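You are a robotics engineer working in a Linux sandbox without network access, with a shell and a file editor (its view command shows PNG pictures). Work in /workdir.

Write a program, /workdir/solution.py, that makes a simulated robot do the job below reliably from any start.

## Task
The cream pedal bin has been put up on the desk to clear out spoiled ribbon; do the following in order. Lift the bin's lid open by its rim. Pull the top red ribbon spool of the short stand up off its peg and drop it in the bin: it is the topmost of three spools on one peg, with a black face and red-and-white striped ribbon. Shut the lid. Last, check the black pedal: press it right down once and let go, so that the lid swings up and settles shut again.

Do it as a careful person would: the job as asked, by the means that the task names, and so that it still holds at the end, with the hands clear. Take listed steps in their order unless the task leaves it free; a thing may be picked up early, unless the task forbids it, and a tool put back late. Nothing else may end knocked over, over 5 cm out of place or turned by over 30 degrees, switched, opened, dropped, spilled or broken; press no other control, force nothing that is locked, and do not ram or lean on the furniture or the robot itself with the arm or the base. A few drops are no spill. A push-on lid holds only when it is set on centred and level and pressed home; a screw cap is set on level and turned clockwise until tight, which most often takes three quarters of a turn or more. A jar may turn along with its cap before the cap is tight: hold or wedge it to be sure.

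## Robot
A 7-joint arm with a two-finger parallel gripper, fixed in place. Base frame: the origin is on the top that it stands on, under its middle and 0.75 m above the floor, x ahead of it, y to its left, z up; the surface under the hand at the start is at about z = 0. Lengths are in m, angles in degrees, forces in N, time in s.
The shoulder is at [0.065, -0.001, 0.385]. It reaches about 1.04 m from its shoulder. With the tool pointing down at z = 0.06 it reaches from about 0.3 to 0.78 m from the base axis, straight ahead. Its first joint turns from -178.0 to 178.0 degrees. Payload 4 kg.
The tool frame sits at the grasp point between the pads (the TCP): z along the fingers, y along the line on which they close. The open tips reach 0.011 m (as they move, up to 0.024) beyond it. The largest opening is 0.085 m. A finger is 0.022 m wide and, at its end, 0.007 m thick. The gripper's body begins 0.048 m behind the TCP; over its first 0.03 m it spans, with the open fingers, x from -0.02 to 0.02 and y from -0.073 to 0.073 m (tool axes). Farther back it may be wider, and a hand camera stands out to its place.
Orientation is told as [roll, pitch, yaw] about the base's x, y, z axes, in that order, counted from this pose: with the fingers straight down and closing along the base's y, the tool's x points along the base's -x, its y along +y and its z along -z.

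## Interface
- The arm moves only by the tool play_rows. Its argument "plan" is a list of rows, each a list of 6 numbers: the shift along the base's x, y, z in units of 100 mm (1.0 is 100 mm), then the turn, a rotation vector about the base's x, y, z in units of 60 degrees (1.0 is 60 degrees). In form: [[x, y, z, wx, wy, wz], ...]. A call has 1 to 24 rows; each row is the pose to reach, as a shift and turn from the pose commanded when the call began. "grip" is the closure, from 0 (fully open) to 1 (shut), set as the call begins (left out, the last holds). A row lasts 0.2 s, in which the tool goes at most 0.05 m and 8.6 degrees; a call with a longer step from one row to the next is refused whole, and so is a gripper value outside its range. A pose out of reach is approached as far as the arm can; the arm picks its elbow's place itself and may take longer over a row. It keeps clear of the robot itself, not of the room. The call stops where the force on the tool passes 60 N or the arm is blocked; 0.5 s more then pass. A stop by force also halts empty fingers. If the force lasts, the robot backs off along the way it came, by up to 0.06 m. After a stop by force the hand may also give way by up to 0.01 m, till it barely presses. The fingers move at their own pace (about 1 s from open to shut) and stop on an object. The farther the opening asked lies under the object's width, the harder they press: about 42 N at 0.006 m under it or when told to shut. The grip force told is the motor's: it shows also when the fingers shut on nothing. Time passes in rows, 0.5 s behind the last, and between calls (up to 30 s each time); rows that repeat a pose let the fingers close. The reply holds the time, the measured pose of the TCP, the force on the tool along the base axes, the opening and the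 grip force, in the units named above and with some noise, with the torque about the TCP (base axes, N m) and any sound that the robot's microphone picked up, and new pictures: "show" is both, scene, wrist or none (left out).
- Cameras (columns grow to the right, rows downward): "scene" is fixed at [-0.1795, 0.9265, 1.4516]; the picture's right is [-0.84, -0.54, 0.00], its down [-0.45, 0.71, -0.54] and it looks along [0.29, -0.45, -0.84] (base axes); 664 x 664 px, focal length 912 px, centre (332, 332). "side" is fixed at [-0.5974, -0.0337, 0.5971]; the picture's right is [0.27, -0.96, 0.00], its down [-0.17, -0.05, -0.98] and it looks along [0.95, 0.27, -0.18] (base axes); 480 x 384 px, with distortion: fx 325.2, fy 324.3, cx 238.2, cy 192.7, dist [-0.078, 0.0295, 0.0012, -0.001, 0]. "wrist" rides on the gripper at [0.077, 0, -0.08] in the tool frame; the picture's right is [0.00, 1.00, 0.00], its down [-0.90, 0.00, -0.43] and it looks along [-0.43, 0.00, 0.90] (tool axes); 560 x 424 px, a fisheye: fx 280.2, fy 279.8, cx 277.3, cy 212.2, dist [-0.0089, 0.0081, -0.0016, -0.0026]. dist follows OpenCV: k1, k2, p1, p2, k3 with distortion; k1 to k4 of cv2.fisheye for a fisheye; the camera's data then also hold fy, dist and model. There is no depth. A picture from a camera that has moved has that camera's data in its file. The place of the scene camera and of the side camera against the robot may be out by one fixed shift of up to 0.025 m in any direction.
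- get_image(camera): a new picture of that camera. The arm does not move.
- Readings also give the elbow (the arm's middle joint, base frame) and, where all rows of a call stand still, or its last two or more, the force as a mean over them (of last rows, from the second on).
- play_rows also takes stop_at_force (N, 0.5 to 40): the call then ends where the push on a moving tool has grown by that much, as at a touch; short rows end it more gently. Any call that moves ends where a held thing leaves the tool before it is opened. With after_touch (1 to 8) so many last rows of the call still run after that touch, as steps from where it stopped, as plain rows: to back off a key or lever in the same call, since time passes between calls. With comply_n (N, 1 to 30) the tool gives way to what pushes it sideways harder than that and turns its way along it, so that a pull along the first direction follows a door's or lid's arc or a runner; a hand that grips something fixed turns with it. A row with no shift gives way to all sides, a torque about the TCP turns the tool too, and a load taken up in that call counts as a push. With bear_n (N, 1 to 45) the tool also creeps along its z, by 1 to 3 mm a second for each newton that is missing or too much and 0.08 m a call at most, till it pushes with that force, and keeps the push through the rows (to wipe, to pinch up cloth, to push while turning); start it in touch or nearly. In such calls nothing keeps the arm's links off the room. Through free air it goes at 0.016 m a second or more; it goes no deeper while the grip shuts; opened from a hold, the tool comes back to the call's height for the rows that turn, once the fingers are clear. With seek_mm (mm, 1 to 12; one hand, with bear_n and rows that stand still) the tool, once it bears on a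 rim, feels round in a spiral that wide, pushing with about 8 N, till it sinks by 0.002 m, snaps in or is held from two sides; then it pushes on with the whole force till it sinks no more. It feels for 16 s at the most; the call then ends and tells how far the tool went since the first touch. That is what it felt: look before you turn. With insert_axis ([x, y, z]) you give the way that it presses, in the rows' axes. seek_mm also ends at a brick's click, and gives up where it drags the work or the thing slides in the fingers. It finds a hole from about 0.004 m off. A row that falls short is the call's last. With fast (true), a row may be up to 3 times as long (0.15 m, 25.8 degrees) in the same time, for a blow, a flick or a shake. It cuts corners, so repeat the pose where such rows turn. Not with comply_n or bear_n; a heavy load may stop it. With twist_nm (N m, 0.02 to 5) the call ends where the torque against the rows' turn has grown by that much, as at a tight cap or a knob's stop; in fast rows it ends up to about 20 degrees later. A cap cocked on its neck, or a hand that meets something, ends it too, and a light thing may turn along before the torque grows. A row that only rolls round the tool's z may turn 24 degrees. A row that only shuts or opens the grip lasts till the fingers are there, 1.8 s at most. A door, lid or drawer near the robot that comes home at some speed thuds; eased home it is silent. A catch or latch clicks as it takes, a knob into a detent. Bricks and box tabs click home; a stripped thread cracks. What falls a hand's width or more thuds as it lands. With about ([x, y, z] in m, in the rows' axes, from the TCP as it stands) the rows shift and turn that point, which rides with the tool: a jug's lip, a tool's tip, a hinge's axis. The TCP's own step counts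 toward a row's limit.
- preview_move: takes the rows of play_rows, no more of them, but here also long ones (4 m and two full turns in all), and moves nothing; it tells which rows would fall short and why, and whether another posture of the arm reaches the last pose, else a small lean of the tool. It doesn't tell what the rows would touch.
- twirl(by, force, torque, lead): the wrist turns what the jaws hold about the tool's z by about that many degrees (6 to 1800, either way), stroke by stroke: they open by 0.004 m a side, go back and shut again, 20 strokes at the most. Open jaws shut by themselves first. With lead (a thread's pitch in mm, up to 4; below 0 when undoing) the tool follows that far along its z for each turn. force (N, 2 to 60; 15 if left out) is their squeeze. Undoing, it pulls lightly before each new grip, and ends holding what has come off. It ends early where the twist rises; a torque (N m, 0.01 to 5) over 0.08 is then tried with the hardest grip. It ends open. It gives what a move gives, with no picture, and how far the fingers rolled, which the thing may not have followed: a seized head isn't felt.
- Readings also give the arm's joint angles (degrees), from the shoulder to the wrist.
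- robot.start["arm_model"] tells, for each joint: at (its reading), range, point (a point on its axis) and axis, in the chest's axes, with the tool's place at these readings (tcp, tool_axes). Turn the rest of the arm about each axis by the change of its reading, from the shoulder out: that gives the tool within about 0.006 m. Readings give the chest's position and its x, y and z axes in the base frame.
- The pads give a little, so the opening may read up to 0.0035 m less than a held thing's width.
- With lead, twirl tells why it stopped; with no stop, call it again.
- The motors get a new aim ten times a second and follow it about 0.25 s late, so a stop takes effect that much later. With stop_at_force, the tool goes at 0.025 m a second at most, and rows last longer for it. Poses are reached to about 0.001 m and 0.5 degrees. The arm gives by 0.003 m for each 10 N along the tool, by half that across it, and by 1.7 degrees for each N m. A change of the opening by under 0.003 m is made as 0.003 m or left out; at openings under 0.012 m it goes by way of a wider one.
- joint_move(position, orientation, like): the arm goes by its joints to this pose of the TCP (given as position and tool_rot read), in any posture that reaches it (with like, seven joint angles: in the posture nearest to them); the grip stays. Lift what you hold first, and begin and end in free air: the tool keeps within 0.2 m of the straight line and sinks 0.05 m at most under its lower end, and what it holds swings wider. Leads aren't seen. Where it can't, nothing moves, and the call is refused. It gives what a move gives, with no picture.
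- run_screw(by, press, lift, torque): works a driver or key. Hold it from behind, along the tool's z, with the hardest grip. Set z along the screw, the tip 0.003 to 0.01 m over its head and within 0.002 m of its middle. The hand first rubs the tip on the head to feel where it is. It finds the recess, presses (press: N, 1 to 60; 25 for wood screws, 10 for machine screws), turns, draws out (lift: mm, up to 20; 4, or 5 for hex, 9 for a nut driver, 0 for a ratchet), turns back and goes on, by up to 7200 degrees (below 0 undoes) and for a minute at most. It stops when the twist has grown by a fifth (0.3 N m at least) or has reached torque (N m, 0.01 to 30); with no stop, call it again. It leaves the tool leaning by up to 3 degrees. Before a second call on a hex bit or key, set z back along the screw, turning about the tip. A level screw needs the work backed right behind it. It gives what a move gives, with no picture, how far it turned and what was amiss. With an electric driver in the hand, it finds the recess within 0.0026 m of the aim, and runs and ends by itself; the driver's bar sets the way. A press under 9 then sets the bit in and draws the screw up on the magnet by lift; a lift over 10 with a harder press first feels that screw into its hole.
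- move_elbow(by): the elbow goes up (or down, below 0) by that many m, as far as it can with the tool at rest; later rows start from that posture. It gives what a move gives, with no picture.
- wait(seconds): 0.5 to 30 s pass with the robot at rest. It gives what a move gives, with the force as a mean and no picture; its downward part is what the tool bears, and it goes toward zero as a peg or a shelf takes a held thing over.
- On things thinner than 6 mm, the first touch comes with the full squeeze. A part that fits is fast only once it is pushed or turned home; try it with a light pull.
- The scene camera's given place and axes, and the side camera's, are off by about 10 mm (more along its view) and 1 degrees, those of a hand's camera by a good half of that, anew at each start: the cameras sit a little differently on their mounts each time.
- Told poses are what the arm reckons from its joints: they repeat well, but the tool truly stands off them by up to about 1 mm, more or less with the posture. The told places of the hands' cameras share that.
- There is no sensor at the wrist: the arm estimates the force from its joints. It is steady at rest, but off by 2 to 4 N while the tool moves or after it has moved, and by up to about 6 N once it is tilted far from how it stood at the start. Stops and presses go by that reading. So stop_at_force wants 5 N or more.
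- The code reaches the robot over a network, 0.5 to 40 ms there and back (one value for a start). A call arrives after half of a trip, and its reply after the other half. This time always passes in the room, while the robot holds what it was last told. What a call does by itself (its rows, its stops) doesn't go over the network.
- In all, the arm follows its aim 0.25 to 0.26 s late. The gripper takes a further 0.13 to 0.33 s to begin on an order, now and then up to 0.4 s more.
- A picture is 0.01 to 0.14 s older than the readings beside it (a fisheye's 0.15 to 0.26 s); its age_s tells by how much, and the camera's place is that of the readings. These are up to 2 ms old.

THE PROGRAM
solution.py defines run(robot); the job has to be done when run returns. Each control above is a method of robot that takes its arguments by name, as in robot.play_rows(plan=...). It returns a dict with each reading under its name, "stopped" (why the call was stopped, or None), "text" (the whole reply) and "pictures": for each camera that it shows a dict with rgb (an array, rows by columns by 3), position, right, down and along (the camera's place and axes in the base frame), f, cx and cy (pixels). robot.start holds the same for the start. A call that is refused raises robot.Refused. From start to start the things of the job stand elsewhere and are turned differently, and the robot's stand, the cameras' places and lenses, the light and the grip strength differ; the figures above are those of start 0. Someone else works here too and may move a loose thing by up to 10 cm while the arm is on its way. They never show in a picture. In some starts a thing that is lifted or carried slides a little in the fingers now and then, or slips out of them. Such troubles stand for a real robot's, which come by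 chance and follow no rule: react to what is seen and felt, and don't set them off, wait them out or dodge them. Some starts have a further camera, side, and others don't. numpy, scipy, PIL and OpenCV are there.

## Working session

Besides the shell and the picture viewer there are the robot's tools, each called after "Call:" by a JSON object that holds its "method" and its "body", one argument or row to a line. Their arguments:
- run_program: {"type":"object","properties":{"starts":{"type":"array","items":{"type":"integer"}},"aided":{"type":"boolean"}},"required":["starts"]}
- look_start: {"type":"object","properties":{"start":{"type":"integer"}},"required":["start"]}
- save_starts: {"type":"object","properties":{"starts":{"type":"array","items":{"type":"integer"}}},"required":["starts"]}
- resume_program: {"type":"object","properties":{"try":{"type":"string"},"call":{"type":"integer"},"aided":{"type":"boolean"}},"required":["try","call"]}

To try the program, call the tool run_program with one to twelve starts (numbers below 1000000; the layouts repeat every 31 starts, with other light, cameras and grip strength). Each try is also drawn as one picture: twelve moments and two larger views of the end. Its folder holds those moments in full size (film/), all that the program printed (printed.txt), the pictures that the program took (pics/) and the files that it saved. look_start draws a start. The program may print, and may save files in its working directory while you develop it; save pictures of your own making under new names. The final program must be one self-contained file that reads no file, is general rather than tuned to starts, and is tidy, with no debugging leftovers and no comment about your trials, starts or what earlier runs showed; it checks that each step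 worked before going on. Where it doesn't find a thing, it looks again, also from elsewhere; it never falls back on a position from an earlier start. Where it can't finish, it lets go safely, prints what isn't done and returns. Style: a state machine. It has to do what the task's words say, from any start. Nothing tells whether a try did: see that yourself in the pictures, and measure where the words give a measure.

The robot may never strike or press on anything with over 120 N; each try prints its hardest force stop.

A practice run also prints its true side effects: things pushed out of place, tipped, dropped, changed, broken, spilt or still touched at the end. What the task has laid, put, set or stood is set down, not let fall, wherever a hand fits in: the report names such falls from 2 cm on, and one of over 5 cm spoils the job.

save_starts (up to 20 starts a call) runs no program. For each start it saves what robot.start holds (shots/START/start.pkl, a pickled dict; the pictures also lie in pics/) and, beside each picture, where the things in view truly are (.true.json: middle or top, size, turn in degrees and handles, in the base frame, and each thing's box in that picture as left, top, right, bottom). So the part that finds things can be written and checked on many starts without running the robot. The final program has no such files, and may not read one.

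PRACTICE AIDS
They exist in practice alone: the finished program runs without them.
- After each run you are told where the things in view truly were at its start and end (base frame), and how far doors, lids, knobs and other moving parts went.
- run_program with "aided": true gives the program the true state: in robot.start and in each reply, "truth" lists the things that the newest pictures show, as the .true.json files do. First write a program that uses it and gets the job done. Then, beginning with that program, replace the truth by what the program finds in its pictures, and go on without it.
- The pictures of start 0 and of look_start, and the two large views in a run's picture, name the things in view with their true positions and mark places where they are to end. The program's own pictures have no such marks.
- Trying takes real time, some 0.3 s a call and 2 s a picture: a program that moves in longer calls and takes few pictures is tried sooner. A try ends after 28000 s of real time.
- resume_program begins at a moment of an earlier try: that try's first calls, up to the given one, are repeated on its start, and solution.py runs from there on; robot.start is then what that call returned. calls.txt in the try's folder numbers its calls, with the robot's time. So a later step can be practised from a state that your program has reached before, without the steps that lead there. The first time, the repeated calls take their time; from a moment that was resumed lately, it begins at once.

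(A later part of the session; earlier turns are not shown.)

Call:
{"method": "run_program", "body": {
  "starts": [201,203,204,208,205,112,114,115,117],
  "aided": true
}}

```text
start 201: the program ran to its end; ended at 564 s after 237 calls; force stops 0; side effects: none; picture: runs/017_start201/film.png
truly, at the start (base frame, m): pedal bin lid middle [0.54, 0.249, 0.363], turned to -0.0 degrees (shut 0.0, open 94.0); ribbon spool middle [0.404, -0.453, 0.071], turned -180.0 degrees; pedal bin middle [0.541, 0.249, 0.173], turned -102.0 degrees; pedal middle [0.394, 0.279, 0.039], turned to -0.0 degrees (shut 0.0, open 6.0); bow sticker middle [0.35, -0.19, 0.176], turned 180.0 degrees; sticker pouch middle [0.413, -0.259, 0.176], turned 180.0 degrees; yellow backing card middle [0.391, -0.253, 0.176], turned 180.0 degrees; care card middle [0.537, -0.26, 0.176], turned 180.0 degrees; thank-you card middle [0.535, -0.267, 0.177], turned 180.0 degrees; gift note card middle [0.542, -0.265, 0.176], turned 180.0 degrees; tissue-wrapped parcel middle [0.463, -0.262, 0.134], turned 175.0 degrees; red gift box middle [0.463, -0.267, 0.131], turned 175.0 degrees; cradle jaw middle [0.498, -0.477, 0.397], slid to -0.0 (shut 0.0, open 0.022)
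truly, at the end (base frame, m): pedal bin lid middle [0.54, 0.249, 0.363], turned to -0.0 degrees (shut 0.0, open 94.0); ribbon spool middle [0.543, 0.249, 0.037], turned -27.0 degrees; pedal bin middle [0.541, 0.249, 0.173], turned -101.0 degrees; pedal middle [0.394, 0.278, 0.039], turned to -0.0 degrees (shut 0.0, open 6.0)
truly, parts that move: pedal bin lid turns from 0 (shut) to 94 (open) degrees: -0 at the start, -0 to 90.3 on the way, -0 at the end; pedal turns from 0 (shut) to 6 (open) degrees: -0 at the start, -0 to 6.5 on the way, -0 at the end; cradle jaw slides from 0 (shut) to 22 (open) mm: -0 at the start, -0 to -0 on the way, -0 at the end; phone holder boom turns from 0 (shut) to 75 (open) degrees: 0 at the start, 0 to 0 on the way, 0 at the end; phone cradle turns from -90 (shut) to 90 (open) degrees: 17 at the start, 17 to 17 on the way, 17 at the end; rope handle turns from 0 (shut) to 178 (open) degrees: -0 at the start, -0 to -0 on the way, -0 at the end; top right drawer of the white chest slides from 0 (shut) to 204 (open) mm: 0 at the start, 0 to 0 on the way, 0 at the end; ribbon handle turns from 0 (shut) to 178 (open) degrees: -0 at the start, -0 to -0 on the way, -0 at the end
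93   setback: the spool did not come away with the hand
237 The job is done.

start 203: the program ran to its end; ended at 352 s after 153 calls; force stops 0; side effects: none; picture: runs/017_start203/film.png
truly, at the start (base frame, m): pedal bin lid middle [0.202, 0.637, 0.363], turned to -0.0 degrees (shut 0.0, open 94.0); ribbon spool middle [0.535, -0.034, 0.071], turned -135.0 degrees; pedal bin middle [0.201, 0.638, 0.173], turned 53.0 degrees; pedal middle [0.321, 0.548, 0.039], turned to -0.0 degrees (shut 0.0, open 6.0); cradle jaw middle [0.619, 0.015, 0.397], slid to -0.0 (shut 0.0, open 0.022); phone cradle middle [0.627, -0.048, 0.395], turned to 17.0 degrees (shut -90.0, open 90.0); yellow backing card middle [0.385, 0.098, 0.176], turned -135.0 degrees; sticker pouch middle [0.404, 0.109, 0.176], turned -135.0 degrees; bow sticker middle [0.311, 0.113, 0.176], turned -135.0 degrees; phone holder boom middle [0.444, -0.317, 0.399], turned to 0.0 degrees (shut 0.0, open 75.0); thank-you card middle [0.496, 0.19, 0.177], turned -135.0 degrees; care card middle [0.493, 0.195, 0.176], turned -135.0 degrees; tissue-wrapped parcel middle [0.442, 0.142, 0.134], turned -140.0 degrees; gift note card middle [0.5, 0.196, 0.176], turned -135.0 degrees; rope handle middle [0.653, 0.072, 0.222], turned to -0.0 degrees (shut 0.0, open 178.0); red gift box middle [0.446, 0.138, 0.131], turned -140.0 degrees
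truly, at the end (base frame, m): pedal bin lid middle [0.206, 0.637, 0.363], turned to -0.0 degrees (shut 0.0, open 94.0); ribbon spool middle [0.187, 0.673, 0.058], turned 91.0 degrees; pedal bin middle [0.205, 0.637, 0.173], turned 54.0 degrees; pedal middle [0.326, 0.548, 0.039], turned to -0.0 degrees (shut 0.0, open 6.0)
truly, parts that move: pedal bin lid turns from 0 (shut) to 94 (open) degrees: -0 at the start, -0 to 90.6 on the way, -0 at the end; pedal turns from 0 (shut) to 6 (open) degrees: -0 at the start, -0 to 6.5 on the way, -0 at the end; cradle jaw slides from 0 (shut) to 22 (open) mm: -0 at the start, -0 to -0 on the way, -0 at the end; phone cradle turns from -90 (shut) to 90 (open) degrees: 17 at the start, 17 to 17 on the way, 17 at the end; phone holder boom turns from 0 (shut) to 75 (open) degrees: 0 at the start, 0 to 0 on the way, 0 at the end; rope handle turns from 0 (shut) to 178 (open) degrees: -0 at the start, -0 to -0 on the way, -0 at the end; top right drawer of the white chest slides from 0 (shut) to 204 (open) mm: 0 at the start, 0 to 0 on the way, 0 at the end; third-row right drawer of the white chest slides from 0 (shut) to 204 (open) mm: 0 at the start, 0 to 0 on the way, 0 at the end
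82   setback: the arm was stopped on its way: the held thing left the tool
153 The job is done.

start 204: the program ran to its end; ended at 404 s after 178 calls; force stops 0; side effects: none; picture: runs/017_start204/film.png
truly, at the start (base frame, m): pedal bin lid middle [0.21, 0.585, 0.363], turned to -0.0 degrees (shut 0.0, open 94.0); ribbon spool middle [0.606, -0.034, 0.071], turned -135.0 degrees; pedal bin middle [0.211, 0.584, 0.173], turned -133.0 degrees; pedal middle [0.101, 0.686, 0.039], turned to -0.0 degrees (shut 0.0, open 6.0); bow sticker middle [0.382, 0.113, 0.176], turned -135.0 degrees; yellow backing card middle [0.455, 0.098, 0.176], turned -135.0 degrees; cradle jaw middle [0.689, 0.015, 0.397], slid to -0.0 (shut 0.0, open 0.022); sticker pouch middle [0.475, 0.109, 0.176], turned -135.0 degrees; phone cradle middle [0.698, -0.048, 0.395], turned to 17.0 degrees (shut -90.0, open 90.0); phone holder boom middle [0.515, -0.317, 0.399], turned to 0.0 degrees (shut 0.0, open 75.0); tissue-wrapped parcel middle [0.513, 0.142, 0.134], turned -140.0 degrees; thank-you card middle [0.567, 0.19, 0.177], turned -135.0 degrees; care card middle [0.564, 0.195, 0.176], turned -135.0 degrees; gift note card middle [0.57, 0.196, 0.176], turned -135.0 degrees; red gift box middle [0.516, 0.138, 0.131], turned -140.0 degrees; rope handle middle [0.724, 0.072, 0.222], turned to -0.0 degrees (shut 0.0, open 178.0)
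truly, at the end (base frame, m): pedal bin lid middle [0.21, 0.585, 0.363], turned to -0.0 degrees (shut 0.0, open 94.0); ribbon spool middle [0.243, 0.618, 0.037], turned 48.0 degrees; pedal bin middle [0.211, 0.584, 0.173], turned -133.0 degrees; pedal middle [0.101, 0.687, 0.039], turned to -0.0 degrees (shut 0.0, open 6.0)
truly, parts that move: pedal bin lid turns from 0 (shut) to 94 (open) degrees: -0 at the start, -0 to 91.3 on the way, -0 at the end; pedal turns from 0 (shut) to 6 (open) degrees: -0 at the start, -0 to 6.5 on the way, -0 at the end; cradle jaw slides from 0 (shut) to 22 (open) mm: -0 at the start, -0 to -0 on the way, -0 at the end; phone cradle turns from -90 (shut) to 90 (open) degrees: 17 at the start, 17 to 17 on the way, 17 at the end; phone holder boom turns from 0 (shut) to 75 (open) degrees: 0 at the start, 0 to 0 on the way, 0 at the end; rope handle turns from 0 (shut) to 178 (open) degrees: -0 at the start, -0 to -0 on the way, -0 at the end
55   setback: the bin is not where it was
178 The job is done.

start 208: the program ran to its end; ended at 281 s after 95 calls; force stops 0; side effects: none; picture: runs/017_start208/film.png
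truly, at the start (base frame, m): pedal bin lid middle [0.243, 0.631, 0.363], turned to -0.0 degrees (shut 0.0, open 94.0); ribbon spool middle [0.606, -0.034, 0.071], turned -135.0 degrees; pedal bin middle [0.244, 0.63, 0.173], turned -132.0 degrees; pedal middle [0.132, 0.73, 0.039], turned to -0.0 degrees (shut 0.0, open 6.0); bow sticker middle [0.382, 0.113, 0.176], turned -135.0 degrees; cradle jaw middle [0.689, 0.015, 0.397], slid to -0.0 (shut 0.0, open 0.022); yellow backing card middle [0.455, 0.098, 0.176], turned -135.0 degrees; sticker pouch middle [0.475, 0.109, 0.176], turned -135.0 degrees; phone cradle middle [0.698, -0.048, 0.395], turned to 17.0 degrees (shut -90.0, open 90.0); phone holder boom middle [0.515, -0.317, 0.399], turned to 0.0 degrees (shut 0.0, open 75.0); tissue-wrapped parcel middle [0.513, 0.142, 0.134], turned -140.0 degrees; thank-you card middle [0.567, 0.19, 0.177], turned -135.0 degrees; care card middle [0.564, 0.195, 0.176], turned -135.0 degrees; gift note card middle [0.57, 0.196, 0.176], turned -135.0 degrees; red gift box middle [0.516, 0.138, 0.131], turned -140.0 degrees; rope handle middle [0.724, 0.072, 0.222], turned to -0.0 degrees (shut 0.0, open 178.0)
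truly, at the end (base frame, m): pedal bin lid middle [0.354, 0.532, 0.474], turned to 94.0 degrees (shut 0.0, open 94.0); ribbon spool middle [0.257, 0.206, 0.013], turned 50.0 degrees; pedal bin middle [0.244, 0.63, 0.173], turned -132.0 degrees; pedal middle [0.132, 0.73, 0.039], turned to -0.0 degrees (shut 0.0, open 6.0); bow sticker middle [0.382, 0.113, 0.176], turned -135.0 degrees; yellow backing card middle [0.455, 0.098, 0.176], turned -135.0 degrees; sticker pouch middle [0.475, 0.109, 0.176], turned -135.0 degrees; mobile phone middle [0.141, 0.24, 0.005], turned -45.0 degrees
truly, parts that move: pedal bin lid turns from 0 (shut) to 94 (open) degrees: -0 at the start, -0 to 94 on the way, 94 at the end; pedal turns from 0 (shut) to 6 (open) degrees: -0 at the start, -0 to -0 on the way, -0 at the end; cradle jaw slides from 0 (shut) to 22 (open) mm: -0 at the start, -0 to -0 on the way, -0 at the end; phone cradle turns from -90 (shut) to 90 (open) degrees: 17 at the start, 17 to 17 on the way, 17 at the end; phone holder boom turns from 0 (shut) to 75 (open) degrees: 0 at the start, 0 to 0 on the way, 0 at the end; rope handle turns from 0 (shut) to 178 (open) degrees: -0 at the start, -0 to -0 on the way, -0 at the end; top right drawer of the white chest slides from 0 (shut) to 204 (open) mm: 0 at the start, 0 to 0 on the way, 0 at the end; third-row right drawer of the white chest slides from 0 (shut) to 204 (open) mm: 0 at the start, 0 to 0 on the way, 0 at the end
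95 Not done: the spool is not in the bin; the lid is not shut; the pedal has not been tried.

start 205: the program ran to its end; ended at 403 s after 177 calls; force stops 0; side effects: none; picture: runs/017_start205/film.png
truly, at the start (base frame, m): pedal bin lid middle [0.233, 0.583, 0.363], turned to -0.0 degrees (shut 0.0, open 94.0); ribbon spool middle [0.606, -0.034, 0.071], turned -135.0 degrees; pedal bin middle [0.234, 0.583, 0.173], turned -51.0 degrees; pedal middle [0.117, 0.49, 0.039], turned to -0.0 degrees (shut 0.0, open 6.0); bow sticker middle [0.382, 0.113, 0.176], turned -135.0 degrees; cradle jaw middle [0.689, 0.015, 0.397], slid to -0.0 (shut 0.0, open 0.022); yellow backing card middle [0.455, 0.098, 0.176], turned -135.0 degrees; sticker pouch middle [0.475, 0.109, 0.176], turned -135.0 degrees; phone cradle middle [0.698, -0.048, 0.395], turned to 17.0 degrees (shut -90.0, open 90.0); phone holder boom middle [0.515, -0.317, 0.399], turned to 0.0 degrees (shut 0.0, open 75.0); tissue-wrapped parcel middle [0.513, 0.142, 0.134], turned -140.0 degrees; thank-you card middle [0.567, 0.19, 0.177], turned -135.0 degrees; care card middle [0.564, 0.195, 0.176], turned -135.0 degrees; gift note card middle [0.57, 0.196, 0.176], turned -135.0 degrees; red gift box middle [0.516, 0.138, 0.131], turned -140.0 degrees; rope handle middle [0.724, 0.072, 0.222], turned to -0.0 degrees (shut 0.0, open 178.0)
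truly, at the end (base frame, m): pedal bin lid middle [0.233, 0.583, 0.363], turned to -0.0 degrees (shut 0.0, open 94.0); ribbon spool middle [0.247, 0.613, 0.037], turned 84.0 degrees; pedal bin middle [0.234, 0.583, 0.173], turned -51.0 degrees; pedal middle [0.117, 0.49, 0.039], turned to -0.0 degrees (shut 0.0, open 6.0); bow sticker middle [0.382, 0.113, 0.176], turned -135.0 degrees; sticker pouch middle [0.475, 0.109, 0.176], turned -135.0 degrees; yellow backing card middle [0.456, 0.098, 0.176], turned -135.0 degrees; care card middle [0.564, 0.195, 0.176], turned -135.0 degrees; thank-you card middle [0.567, 0.19, 0.177], turned -135.0 degrees; gift note card middle [0.571, 0.196, 0.176], turned -135.0 degrees; tissue-wrapped parcel middle [0.513, 0.143, 0.134], turned -140.0 degrees
truly, parts that move: pedal bin lid turns from 0 (shut) to 94 (open) degrees: -0 at the start, -0 to 94 on the way, -0 at the end; pedal turns from 0 (shut) to 6 (open) degrees: -0 at the start, -0 to 6.5 on the way, -0 at the end; cradle jaw slides from 0 (shut) to 22 (open) mm: -0 at the start, -0 to -0 on the way, -0 at the end; phone cradle turns from -90 (shut) to 90 (open) degrees: 17 at the start, 17 to 17 on the way, 17 at the end; phone holder boom turns from 0 (shut) to 75 (open) degrees: 0 at the start, 0 to 0 on the way, 0 at the end; rope handle turns from 0 (shut) to 178 (open) degrees: -0 at the start, -0 to -0 on the way, -0 at the end; top right drawer of the white chest slides from 0 (shut) to 204 (open) mm: 0 at the start, 0 to 0 on the way, 0 at the end; third-row right drawer of the white chest slides from 0 (shut) to 204 (open) mm: 0 at the start, 0 to 0 on the way, 0 at the end
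91   setback: the bin is not where it was
177 The job is done.

start 112: the program ran to its end; ended at 394 s after 163 calls; force stops 0; side effects: none; picture: runs/017_start112/film.png
truly, at the start (base frame, m): pedal bin lid middle [0.233, 0.583, 0.363], turned to -0.0 degrees (shut 0.0, open 94.0); ribbon spool middle [0.606, -0.034, 0.071], turned -135.0 degrees; pedal bin middle [0.234, 0.583, 0.173], turned -51.0 degrees; pedal middle [0.117, 0.49, 0.039], turned to -0.0 degrees (shut 0.0, open 6.0); bow sticker middle [0.382, 0.113, 0.176], turned -135.0 degrees; cradle jaw middle [0.689, 0.015, 0.397], slid to -0.0 (shut 0.0, open 0.022); yellow backing card middle [0.455, 0.098, 0.176], turned -135.0 degrees; sticker pouch middle [0.475, 0.109, 0.176], turned -135.0 degrees; phone cradle middle [0.698, -0.048, 0.395], turned to 17.0 degrees (shut -90.0, open 90.0); phone holder boom middle [0.515, -0.317, 0.399], turned to 0.0 degrees (shut 0.0, open 75.0); tissue-wrapped parcel middle [0.513, 0.142, 0.134], turned -140.0 degrees; thank-you card middle [0.567, 0.19, 0.177], turned -135.0 degrees; care card middle [0.564, 0.195, 0.176], turned -135.0 degrees; gift note card middle [0.57, 0.196, 0.176], turned -135.0 degrees; red gift box middle [0.516, 0.138, 0.131], turned -140.0 degrees; rope handle middle [0.724, 0.072, 0.222], turned to -0.0 degrees (shut 0.0, open 178.0)
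truly, at the end (base frame, m): pedal bin lid middle [0.233, 0.583, 0.363], turned to -0.0 degrees (shut 0.0, open 94.0); ribbon spool middle [0.239, 0.575, 0.037], turned -42.0 degrees; pedal bin middle [0.234, 0.583, 0.173], turned -51.0 degrees; pedal middle [0.117, 0.49, 0.039], turned to -0.0 degrees (shut 0.0, open 6.0)
truly, parts that move: pedal bin lid turns from 0 (shut) to 94 (open) degrees: -0 at the start, -0 to 94 on the way, -0 at the end; pedal turns from 0 (shut) to 6 (open) degrees: -0 at the start, -0 to 6.5 on the way, -0 at the end; cradle jaw slides from 0 (shut) to 22 (open) mm: -0 at the start, -0 to -0 on the way, -0 at the end; phone cradle turns from -90 (shut) to 90 (open) degrees: 17 at the start, 17 to 17 on the way, 17 at the end; phone holder boom turns from 0 (shut) to 75 (open) degrees: 0 at the start, 0 to 0 on the way, 0 at the end; rope handle turns from 0 (shut) to 178 (open) degrees: -0 at the start, -0 to -0 on the way, -0 at the end; top right drawer of the white chest slides from 0 (shut) to 204 (open) mm: 0 at the start, 0 to 0 on the way, 0 at the end; third-row right drawer of the white chest slides from 0 (shut) to 204 (open) mm: 0 at the start, 0 to 0 on the way, 0 at the end
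163 The job is done.

start 114: the program ran to its end; ended at 371 s after 164 calls; force stops 0; side effects: none; picture: runs/017_start114/film.png
truly, at the start (base frame, m): pedal bin lid middle [0.226, 0.618, 0.363], turned to -0.0 degrees (shut 0.0, open 94.0); ribbon spool middle [0.57, -0.07, 0.071], turned -135.0 degrees; pedal bin middle [0.227, 0.617, 0.173], turned -137.0 degrees; pedal middle [0.125, 0.728, 0.039], turned to -0.0 degrees (shut 0.0, open 6.0); cradle jaw middle [0.654, -0.02, 0.397], slid to -0.0 (shut 0.0, open 0.022); bow sticker middle [0.347, 0.078, 0.176], turned -135.0 degrees; yellow backing card middle [0.42, 0.062, 0.176], turned -135.0 degrees; sticker pouch middle [0.44, 0.073, 0.176], turned -135.0 degrees; phone cradle middle [0.663, -0.084, 0.395], turned to 17.0 degrees (shut -90.0, open 90.0); thank-you card middle [0.532, 0.154, 0.177], turned -135.0 degrees; care card middle [0.528, 0.16, 0.176], turned -135.0 degrees; gift note card middle [0.535, 0.16, 0.176], turned -135.0 degrees; tissue-wrapped parcel middle [0.478, 0.107, 0.134], turned -140.0 degrees; red gift box middle [0.481, 0.103, 0.131], turned -140.0 degrees; phone holder boom middle [0.48, -0.352, 0.399], turned to 0.0 degrees (shut 0.0, open 75.0); rope handle middle [0.689, 0.037, 0.222], turned to -0.0 degrees (shut 0.0, open 178.0)
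truly, at the end (base frame, m): pedal bin lid middle [0.226, 0.618, 0.363], turned to -0.0 degrees (shut 0.0, open 94.0); ribbon spool middle [0.257, 0.642, 0.037], turned 43.0 degrees; pedal bin middle [0.227, 0.617, 0.173], turned -138.0 degrees; pedal middle [0.126, 0.728, 0.039], turned to -0.0 degrees (shut 0.0, open 6.0)
truly, parts that move: pedal bin lid turns from 0 (shut) to 94 (open) degrees: -0 at the start, -0 to 94 on the way, -0 at the end; pedal turns from 0 (shut) to 6 (open) degrees: -0 at the start, -0 to 6.5 on the way, -0 at the end; cradle jaw slides from 0 (shut) to 22 (open) mm: -0 at the start, -0 to -0 on the way, -0 at the end; phone cradle turns from -90 (shut) to 90 (open) degrees: 17 at the start, 17 to 17 on the way, 17 at the end; phone holder boom turns from 0 (shut) to 75 (open) degrees: 0 at the start, 0 to 0 on the way, 0 at the end; rope handle turns from 0 (shut) to 178 (open) degrees: -0 at the start, -0 to -0 on the way, -0 at the end; top right drawer of the white chest slides from 0 (shut) to 204 (open) mm: 0 at the start, 0 to 0 on the way, 0 at the end; third-row right drawer of the white chest slides from 0 (shut) to 204 (open) mm: 0 at the start, 0 to 0 on the way, 0 at the end
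164 The job is done.

start 115: the program ran to its end; ended at 371 s after 164 calls; force stops 0; side effects: none; picture: runs/017_start115/film.png
truly, at the start (base frame, m): pedal bin lid middle [0.243, 0.631, 0.363], turned to -0.0 degrees (shut 0.0, open 94.0); ribbon spool middle [0.606, -0.034, 0.071], turned -135.0 degrees; pedal bin middle [0.244, 0.63, 0.173], turned -132.0 degrees; pedal middle [0.132, 0.73, 0.039], turned to -0.0 degrees (shut 0.0, open 6.0); bow sticker middle [0.382, 0.113, 0.176], turned -135.0 degrees; cradle jaw middle [0.689, 0.015, 0.397], slid to -0.0 (shut 0.0, open 0.022); yellow backing card middle [0.455, 0.098, 0.176], turned -135.0 degrees; sticker pouch middle [0.475, 0.109, 0.176], turned -135.0 degrees; phone cradle middle [0.698, -0.048, 0.395], turned to 17.0 degrees (shut -90.0, open 90.0); phone holder boom middle [0.515, -0.317, 0.399], turned to 0.0 degrees (shut 0.0, open 75.0); tissue-wrapped parcel middle [0.513, 0.142, 0.134], turned -140.0 degrees; thank-you card middle [0.567, 0.19, 0.177], turned -135.0 degrees; care card middle [0.564, 0.195, 0.176], turned -135.0 degrees; gift note card middle [0.57, 0.196, 0.176], turned -135.0 degrees; red gift box middle [0.516, 0.138, 0.131], turned -140.0 degrees; rope handle middle [0.724, 0.072, 0.222], turned to -0.0 degrees (shut 0.0, open 178.0)
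truly, at the end (base frame, m): pedal bin lid middle [0.243, 0.631, 0.363], turned to -0.0 degrees (shut 0.0, open 94.0); ribbon spool middle [0.262, 0.674, 0.037], turned 40.0 degrees; pedal bin middle [0.244, 0.63, 0.173], turned -132.0 degrees; pedal middle [0.132, 0.73, 0.039], turned to -0.0 degrees (shut 0.0, open 6.0)
truly, parts that move: pedal bin lid turns from 0 (shut) to 94 (open) degrees: -0 at the start, -0 to 91.2 on the way, -0 at the end; pedal turns from 0 (shut) to 6 (open) degrees: -0 at the start, -0 to 6.5 on the way, -0 at the end; cradle jaw slides from 0 (shut) to 22 (open) mm: -0 at the start, -0 to -0 on the way, -0 at the end; phone cradle turns from -90 (shut) to 90 (open) degrees: 17 at the start, 17 to 17 on the way, 17 at the end; phone holder boom turns from 0 (shut) to 75 (open) degrees: 0 at the start, 0 to 0 on the way, 0 at the end; rope handle turns from 0 (shut) to 178 (open) degrees: -0 at the start, -0 to -0 on the way, -0 at the end; top right drawer of the white chest slides from 0 (shut) to 204 (open) mm: 0 at the start, 0 to 0 on the way, 0 at the end; third-row right drawer of the white chest slides from 0 (shut) to 204 (open) mm: 0 at the start, 0 to 0 on the way, 0 at the end
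164 The job is done.

start 117: the program ran to its end; ended at 364 s after 156 calls; force stops 0; side effects: none; picture: runs/017_start117/film.png
truly, at the start (base frame, m): pedal bin lid middle [0.22, 0.684, 0.363], turned to -0.0 degrees (shut 0.0, open 94.0); ribbon spool middle [0.535, -0.034, 0.071], turned -135.0 degrees; pedal bin middle [0.219, 0.684, 0.173], turned 43.0 degrees; pedal middle [0.321, 0.575, 0.039], turned to -0.0 degrees (shut 0.0, open 6.0); cradle jaw middle [0.619, 0.015, 0.397], slid to -0.0 (shut 0.0, open 0.022); phone cradle middle [0.627, -0.048, 0.395], turned to 17.0 degrees (shut -90.0, open 90.0); yellow backing card middle [0.385, 0.098, 0.176], turned -135.0 degrees; sticker pouch middle [0.404, 0.109, 0.176], turned -135.0 degrees; bow sticker middle [0.311, 0.113, 0.176], turned -135.0 degrees; phone holder boom middle [0.444, -0.317, 0.399], turned to 0.0 degrees (shut 0.0, open 75.0); thank-you card middle [0.496, 0.19, 0.177], turned -135.0 degrees; care card middle [0.493, 0.195, 0.176], turned -135.0 degrees; tissue-wrapped parcel middle [0.442, 0.142, 0.134], turned -140.0 degrees; gift note card middle [0.5, 0.196, 0.176], turned -135.0 degrees; rope handle middle [0.653, 0.072, 0.222], turned to -0.0 degrees (shut 0.0, open 178.0); red gift box middle [0.446, 0.138, 0.131], turned -140.0 degrees
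truly, at the end (base frame, m): pedal bin lid middle [0.22, 0.684, 0.363], turned to -0.0 degrees (shut 0.0, open 94.0); ribbon spool middle [0.225, 0.708, 0.037], turned 90.0 degrees; pedal bin middle [0.219, 0.685, 0.173], turned 43.0 degrees; pedal middle [0.321, 0.575, 0.039], turned to -0.0 degrees (shut 0.0, open 6.0)
truly, parts that move: pedal bin lid turns from 0 (shut) to 94 (open) degrees: -0 at the start, -0 to 91 on the way, -0 at the end; pedal turns from 0 (shut) to 6 (open) degrees: -0 at the start, -0 to 6.5 on the way, -0 at the end; cradle jaw slides from 0 (shut) to 22 (open) mm: -0 at the start, -0 to -0 on the way, -0 at the end; phone cradle turns from -90 (shut) to 90 (open) degrees: 17 at the start, 17 to 17 on the way, 17 at the end; phone holder boom turns from 0 (shut) to 75 (open) degrees: 0 at the start, 0 to 0 on the way, 0 at the end; rope handle turns from 0 (shut) to 178 (open) degrees: -0 at the start, -0 to -0 on the way, -0 at the end; ribbon handle turns from 0 (shut) to 178 (open) degrees: -0 at the start, -0 to -0 on the way, -0 at the end
156 The job is done.
```

```bash
cd /workdir; for s in 112 114 115 117 203 204 205 201; do echo == $s; cat runs/017_start$s/notes.txt | grep -E "LidBy|arc|home|heard|check|depth|SLIP|company [248]|real" | cut -c6-110 | sed -e 's/stopped in row/STOP/' -e 's/the commanded.*//' | awk '{ if ($2=="check") printf "%s chk(%s %s a=%s sh=%s) ", $1,$3,$4,$5,$6; else printf "%s | ", $0} END{print ""}'; done
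```

```text
== 112
61 LidByFaces 1 [87. -0. -0.] 1.002 | 64 chk([0.0004 0.0003] a=0.0 sh=0.867) 67 arc [-1.3, 3.0, 1.9] 0.014 None | 72 chk([0.0001 0.0004] a=94.0 sh=0.868) 95 chk([0.0005 0.0004] a=94.0 sh=0.848) 97 heard thud | 106 LidByFaces 1 [86. 26. -0.] 1.013 | 109 chk([0.0002 0.0002] a=94.0 sh=0.834) 112 arc [0.8, 2.8, 2.1] 0.03 None | 113 home [0.0, 4.5, 1.3] None | 118 chk([0.0003 0.0007] a=0.0 sh=0.845) 127 chk([0.0004 0.0002] a=0.0 sh=0.862) 131 chk([0.0002 0.0003] a=0.0 sh=0.832) 137 heard click | 153 [11. 10. 10.  9.  8.  7. 10. 14. 18.] depth 0.03 swung 68.0 [1.8, -4.6, 18.6] | 154 heard thud | 163 chk([0.0005 0.0005] a=0.0 sh=0.91) real 558 calls 164 | 
== 114
57 LidByFaces 1 [86. 14. 11.] 1.011 | 60 chk([0.0005 0.0005] a=0.0 sh=0.721) 63 arc [-5.9, 1.7, -0.2] 0.022 None | 68 chk([0.0008 0.0009] a=93.0 sh=0.757) 92 chk([0.0012 0.0012] a=93.0 sh=0.829) 94 heard thud | 104 LidByFaces 1 [86. 24.  5.] 1.08 | 107 chk([0.0009 0.0008] a=93.0 sh=0.769) 110 arc [-6.2, 1.5, 0.1] 0.029 None | 111 home [-5.2, -0.1, 2.5] None | 116 chk([0.0004 0.0006] a=0.0 sh=0.766) 121 chk([0.0003 0.0003] a=0.0 sh=0.737) 125 chk([0.0001 0.0002] a=0.0 sh=0.767) 136 heard click | 155 [15. 15. 14. 13. 12. 10.  8.  8. 10. 13. 16. 18. 21.] depth 0.031 swung 68.0 [-4.2, -8.5, 21.0] | 156 heard thud | 164 chk([0.0003 0.0002] a=0.0 sh=0.757) real 572 calls 165 | 
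== 115
54 LidByFaces 1 [86.  6.  0.] 1.016 | 57 chk([0.0004 0.0004] a=0.0 sh=0.76) 60 arc [-4.2, 1.2, 2.3] 0.017 None | 65 chk([0.0003 0.0005] a=91.0 sh=0.822) 89 chk([0.0005 0.0006] a=91.0 sh=0.878) 91 heard thud | 101 LidByFaces 1 [86. 11. -2.] 1.003 | 104 chk([0.0004 0.0004] a=91.0 sh=0.843) 107 arc [-5.5, -0.4, 2.3] 0.021 None | 108 home [-3.8, -0.6, 4.0] None | 113 chk([0.0004 0.0002] a=0.0 sh=0.77) 119 chk([0.0003 0.0005] a=0.0 sh=0.775) 123 chk([0.0005 0.0004] a=0.0 sh=0.842) 136 heard click | 155 [12. 12. 11. 11. 10. 10.  8.  6.  6.  8. 11. 13. 16. 19.] depth 0.033 swung 68.0 [-0.9, -7.1, 19.2] | 156 heard thud | 164 chk([0.0003 0.0007] a=0.0 sh=0.806) real 601 calls 165 | 
== 117
54 LidByFaces -1 [86. 26. -5.] 1.005 | 57 chk([0.0003 0.0004] a=0.0 sh=0.897) 60 arc [1.6, 2.0, 0.7] 0.029 None | 65 chk([0.0022 0.0018] a=91.0 sh=0.759) 88 chk([0.0006 0.001 a=] sh=91.0) 90 heard thud | 100 LidByFaces -1 [86. 26. -1.] 1.013 | 103 chk([0.0012 0.0004] a=91.0 sh=0.774) 106 arc [1.3, 1.0, 0.6] 0.03 None | 107 home [0.8, 1.7, 2.0] None | 112 chk([0.0011 0.0009] a=0.0 sh=0.897) 119 chk([0.0002 0.0005] a=0.0 sh=0.921) 123 chk([0.0002 0.0002] a=0.0 sh=0.888) 131 heard click | 149 [12. 11. 10. 10.  9.  8.  7.  9. 11. 15. 18.] depth 0.031 swung 68.0 [-2.8, -6.3, 19.4] | 150 heard thud | 156 chk([0.0002 0.0004] a=0.0 sh=0.935) real 578 calls 157 | 
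== 203
54 LidByEdges 1 [ 63. 160.] 1.114 | 57 chk([0.0002 0.0002] a=0.0 sh=0.833) 60 arc [1.7, 0.8, -1.8] 0.064 STOP 23: the held thing left the tool;  | 65 chk([0.0021 0.0008] a=90.0 sh=0.862) 80 heard thud | 82 SLIP at [0.202 0.655 0.429] | 97 LidByEdges -1 [ 86. 158.] 1.012 | 100 chk([0.0011 0.0011] a=90.0 sh=0.819) 103 arc [1.4, 4.4, -4.1] 0.073 None | 104 home [6.8, 2.2, -0.5] STOP 13: the force on the tool changed by as much as was asked; the c | 109 chk([0.0025 0.0013] a=0.0 sh=0.847) 118 chk([0.0003 0.0002] a=0.0 sh=0.908) 122 chk([0.0002 0.0002] a=0.0 sh=0.895) 128 heard click | 146 [13. 12. 10. 10.  9.  7. 11. 13. 17. 20.] depth 0.029 swung 67.0 [-0.4, -6.1, 20.9] | 147 heard thud | 153 chk([0.0001 0.0001] a=0.0 sh=0.928) real 589 calls 154 | 
== 204
52 LidByEdges 1 [-13. -13.] 1.007 | 55 chk([0.0009 0.0031] a=18.0 sh=0.219) 70 LidByFaces 1 [83. 23. 12.] 1.02 | 73 chk([0.0003 0.0004] a=0.0 sh=0.754) 76 arc [-1.8, 0.9, -0.4] 0.028 None | 81 chk([0.0012 0.0008] a=91.0 sh=0.693) 105 chk([0.0005 0.001 a=] sh=90.0) 107 heard thud | 117 LidByFaces 1 [86. 28.  5.] 0.989 | 120 chk([0.0011 0.0006] a=91.0 sh=0.713) 123 arc [-1.1, -0.7, -1.0] 0.031 None | 124 home [-0.2, 0.3, 0.1] None | 129 chk([0.0006 0.0013] a=0.0 sh=0.746) 134 chk([0.0002 0.0002] a=0.0 sh=0.771) 138 chk([0.0008 0.0005] a=0.0 sh=0.774) 148 heard click | 168 [11. 11. 10. 10.  8.  7.  6.  7.  8. 11. 14. 17. 20.] depth 0.033 swung 69.0 [-1.8, -10.0, 20.0] | 169 heard thud | 178 chk([0.0002 0.0001] a=0.0 sh=0.81) real 644 calls 179 | 
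== 205
60 LidByFaces 1 [87. -0. -0.] 1.002 | 63 chk([0.0013 0.0012] a=0.0 sh=0.78) 66 arc [-0.1, -0.4, -0.6] 0.014 None | 71 chk([0.003 0.0009] a=91.0 sh=0.713) 91 chk([0.0024 0.0021] a=67.0 sh=0.165) 115 chk([0.0011 0.0017] a=93.0 sh=0.681) 117 heard thud | 125 LidByFaces 1 [86. 23. -1.] 1.038 | 128 chk([0.0003 0.0003] a=93.0 sh=0.698) 131 arc [0.1, -0.7, -1.0] 0.028 None | 132 heard thud | 132 home [0.3, 1.2, -1.3] None | 137 chk([0.0008 0.0014] a=0.0 sh=0.739) 142 chk([0.0003 0.0004] a=0.0 sh=0.751) 146 chk([0.0009 0.0013] a=0.0 sh=0.772) 152 heard click | 168 [ 8.  7.  7.  6.  6.  5. 10. 12. 16.] depth 0.03 swung 67.0 [2.8, -5.0, 16.1] | 169 heard thud | 177 chk([0.0004 0.0002] a=0.0 sh=0.805) real 622 calls 178 | 
== 201
61 LidByFaces 1 [88. 28.  1.] 0.653 | 64 chk([0.0001 0.0005] a=0.0 sh=0.849) 67 arc [3.5, 5.4, -3.5] 0.031 None | 72 chk([0.0002 0.0015] a=90.0 sh=0.784) 91 SLIP at [ 0.35  -0.448  0.214] | 173 chk([0.0009 0.0004] a=89.0 sh=0.809) 175 heard thud | 181 LidByEdges -1 [ 71. 130.] 1.043 | 184 chk([0.001 0.0004] a=90.0 sh=0.814) 187 arc [0.9, -1.2, 0.2] 0.072 None | 188 home [-1.4, 1.5, 1.5] STOP 16: the force on the tool changed by as much as was asked; the c | 193 chk([0.0004 0. a=] sh=0.0) 201 chk([0. 0.0001] a=0.0 sh=0.848) 205 chk([0.0001 0.0003] a=0.0 sh=0.841) 211 heard click | 227 [12. 11. 10.  9.  8.  7. 10. 15. 20.] depth 0.031 swung 68.0 [-3.6, -3.9, 19.9] | 228 heard thud | 237 chk([0.0004 0.0011] a=0.0 sh=0.929) real 833 calls 238 | 
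```

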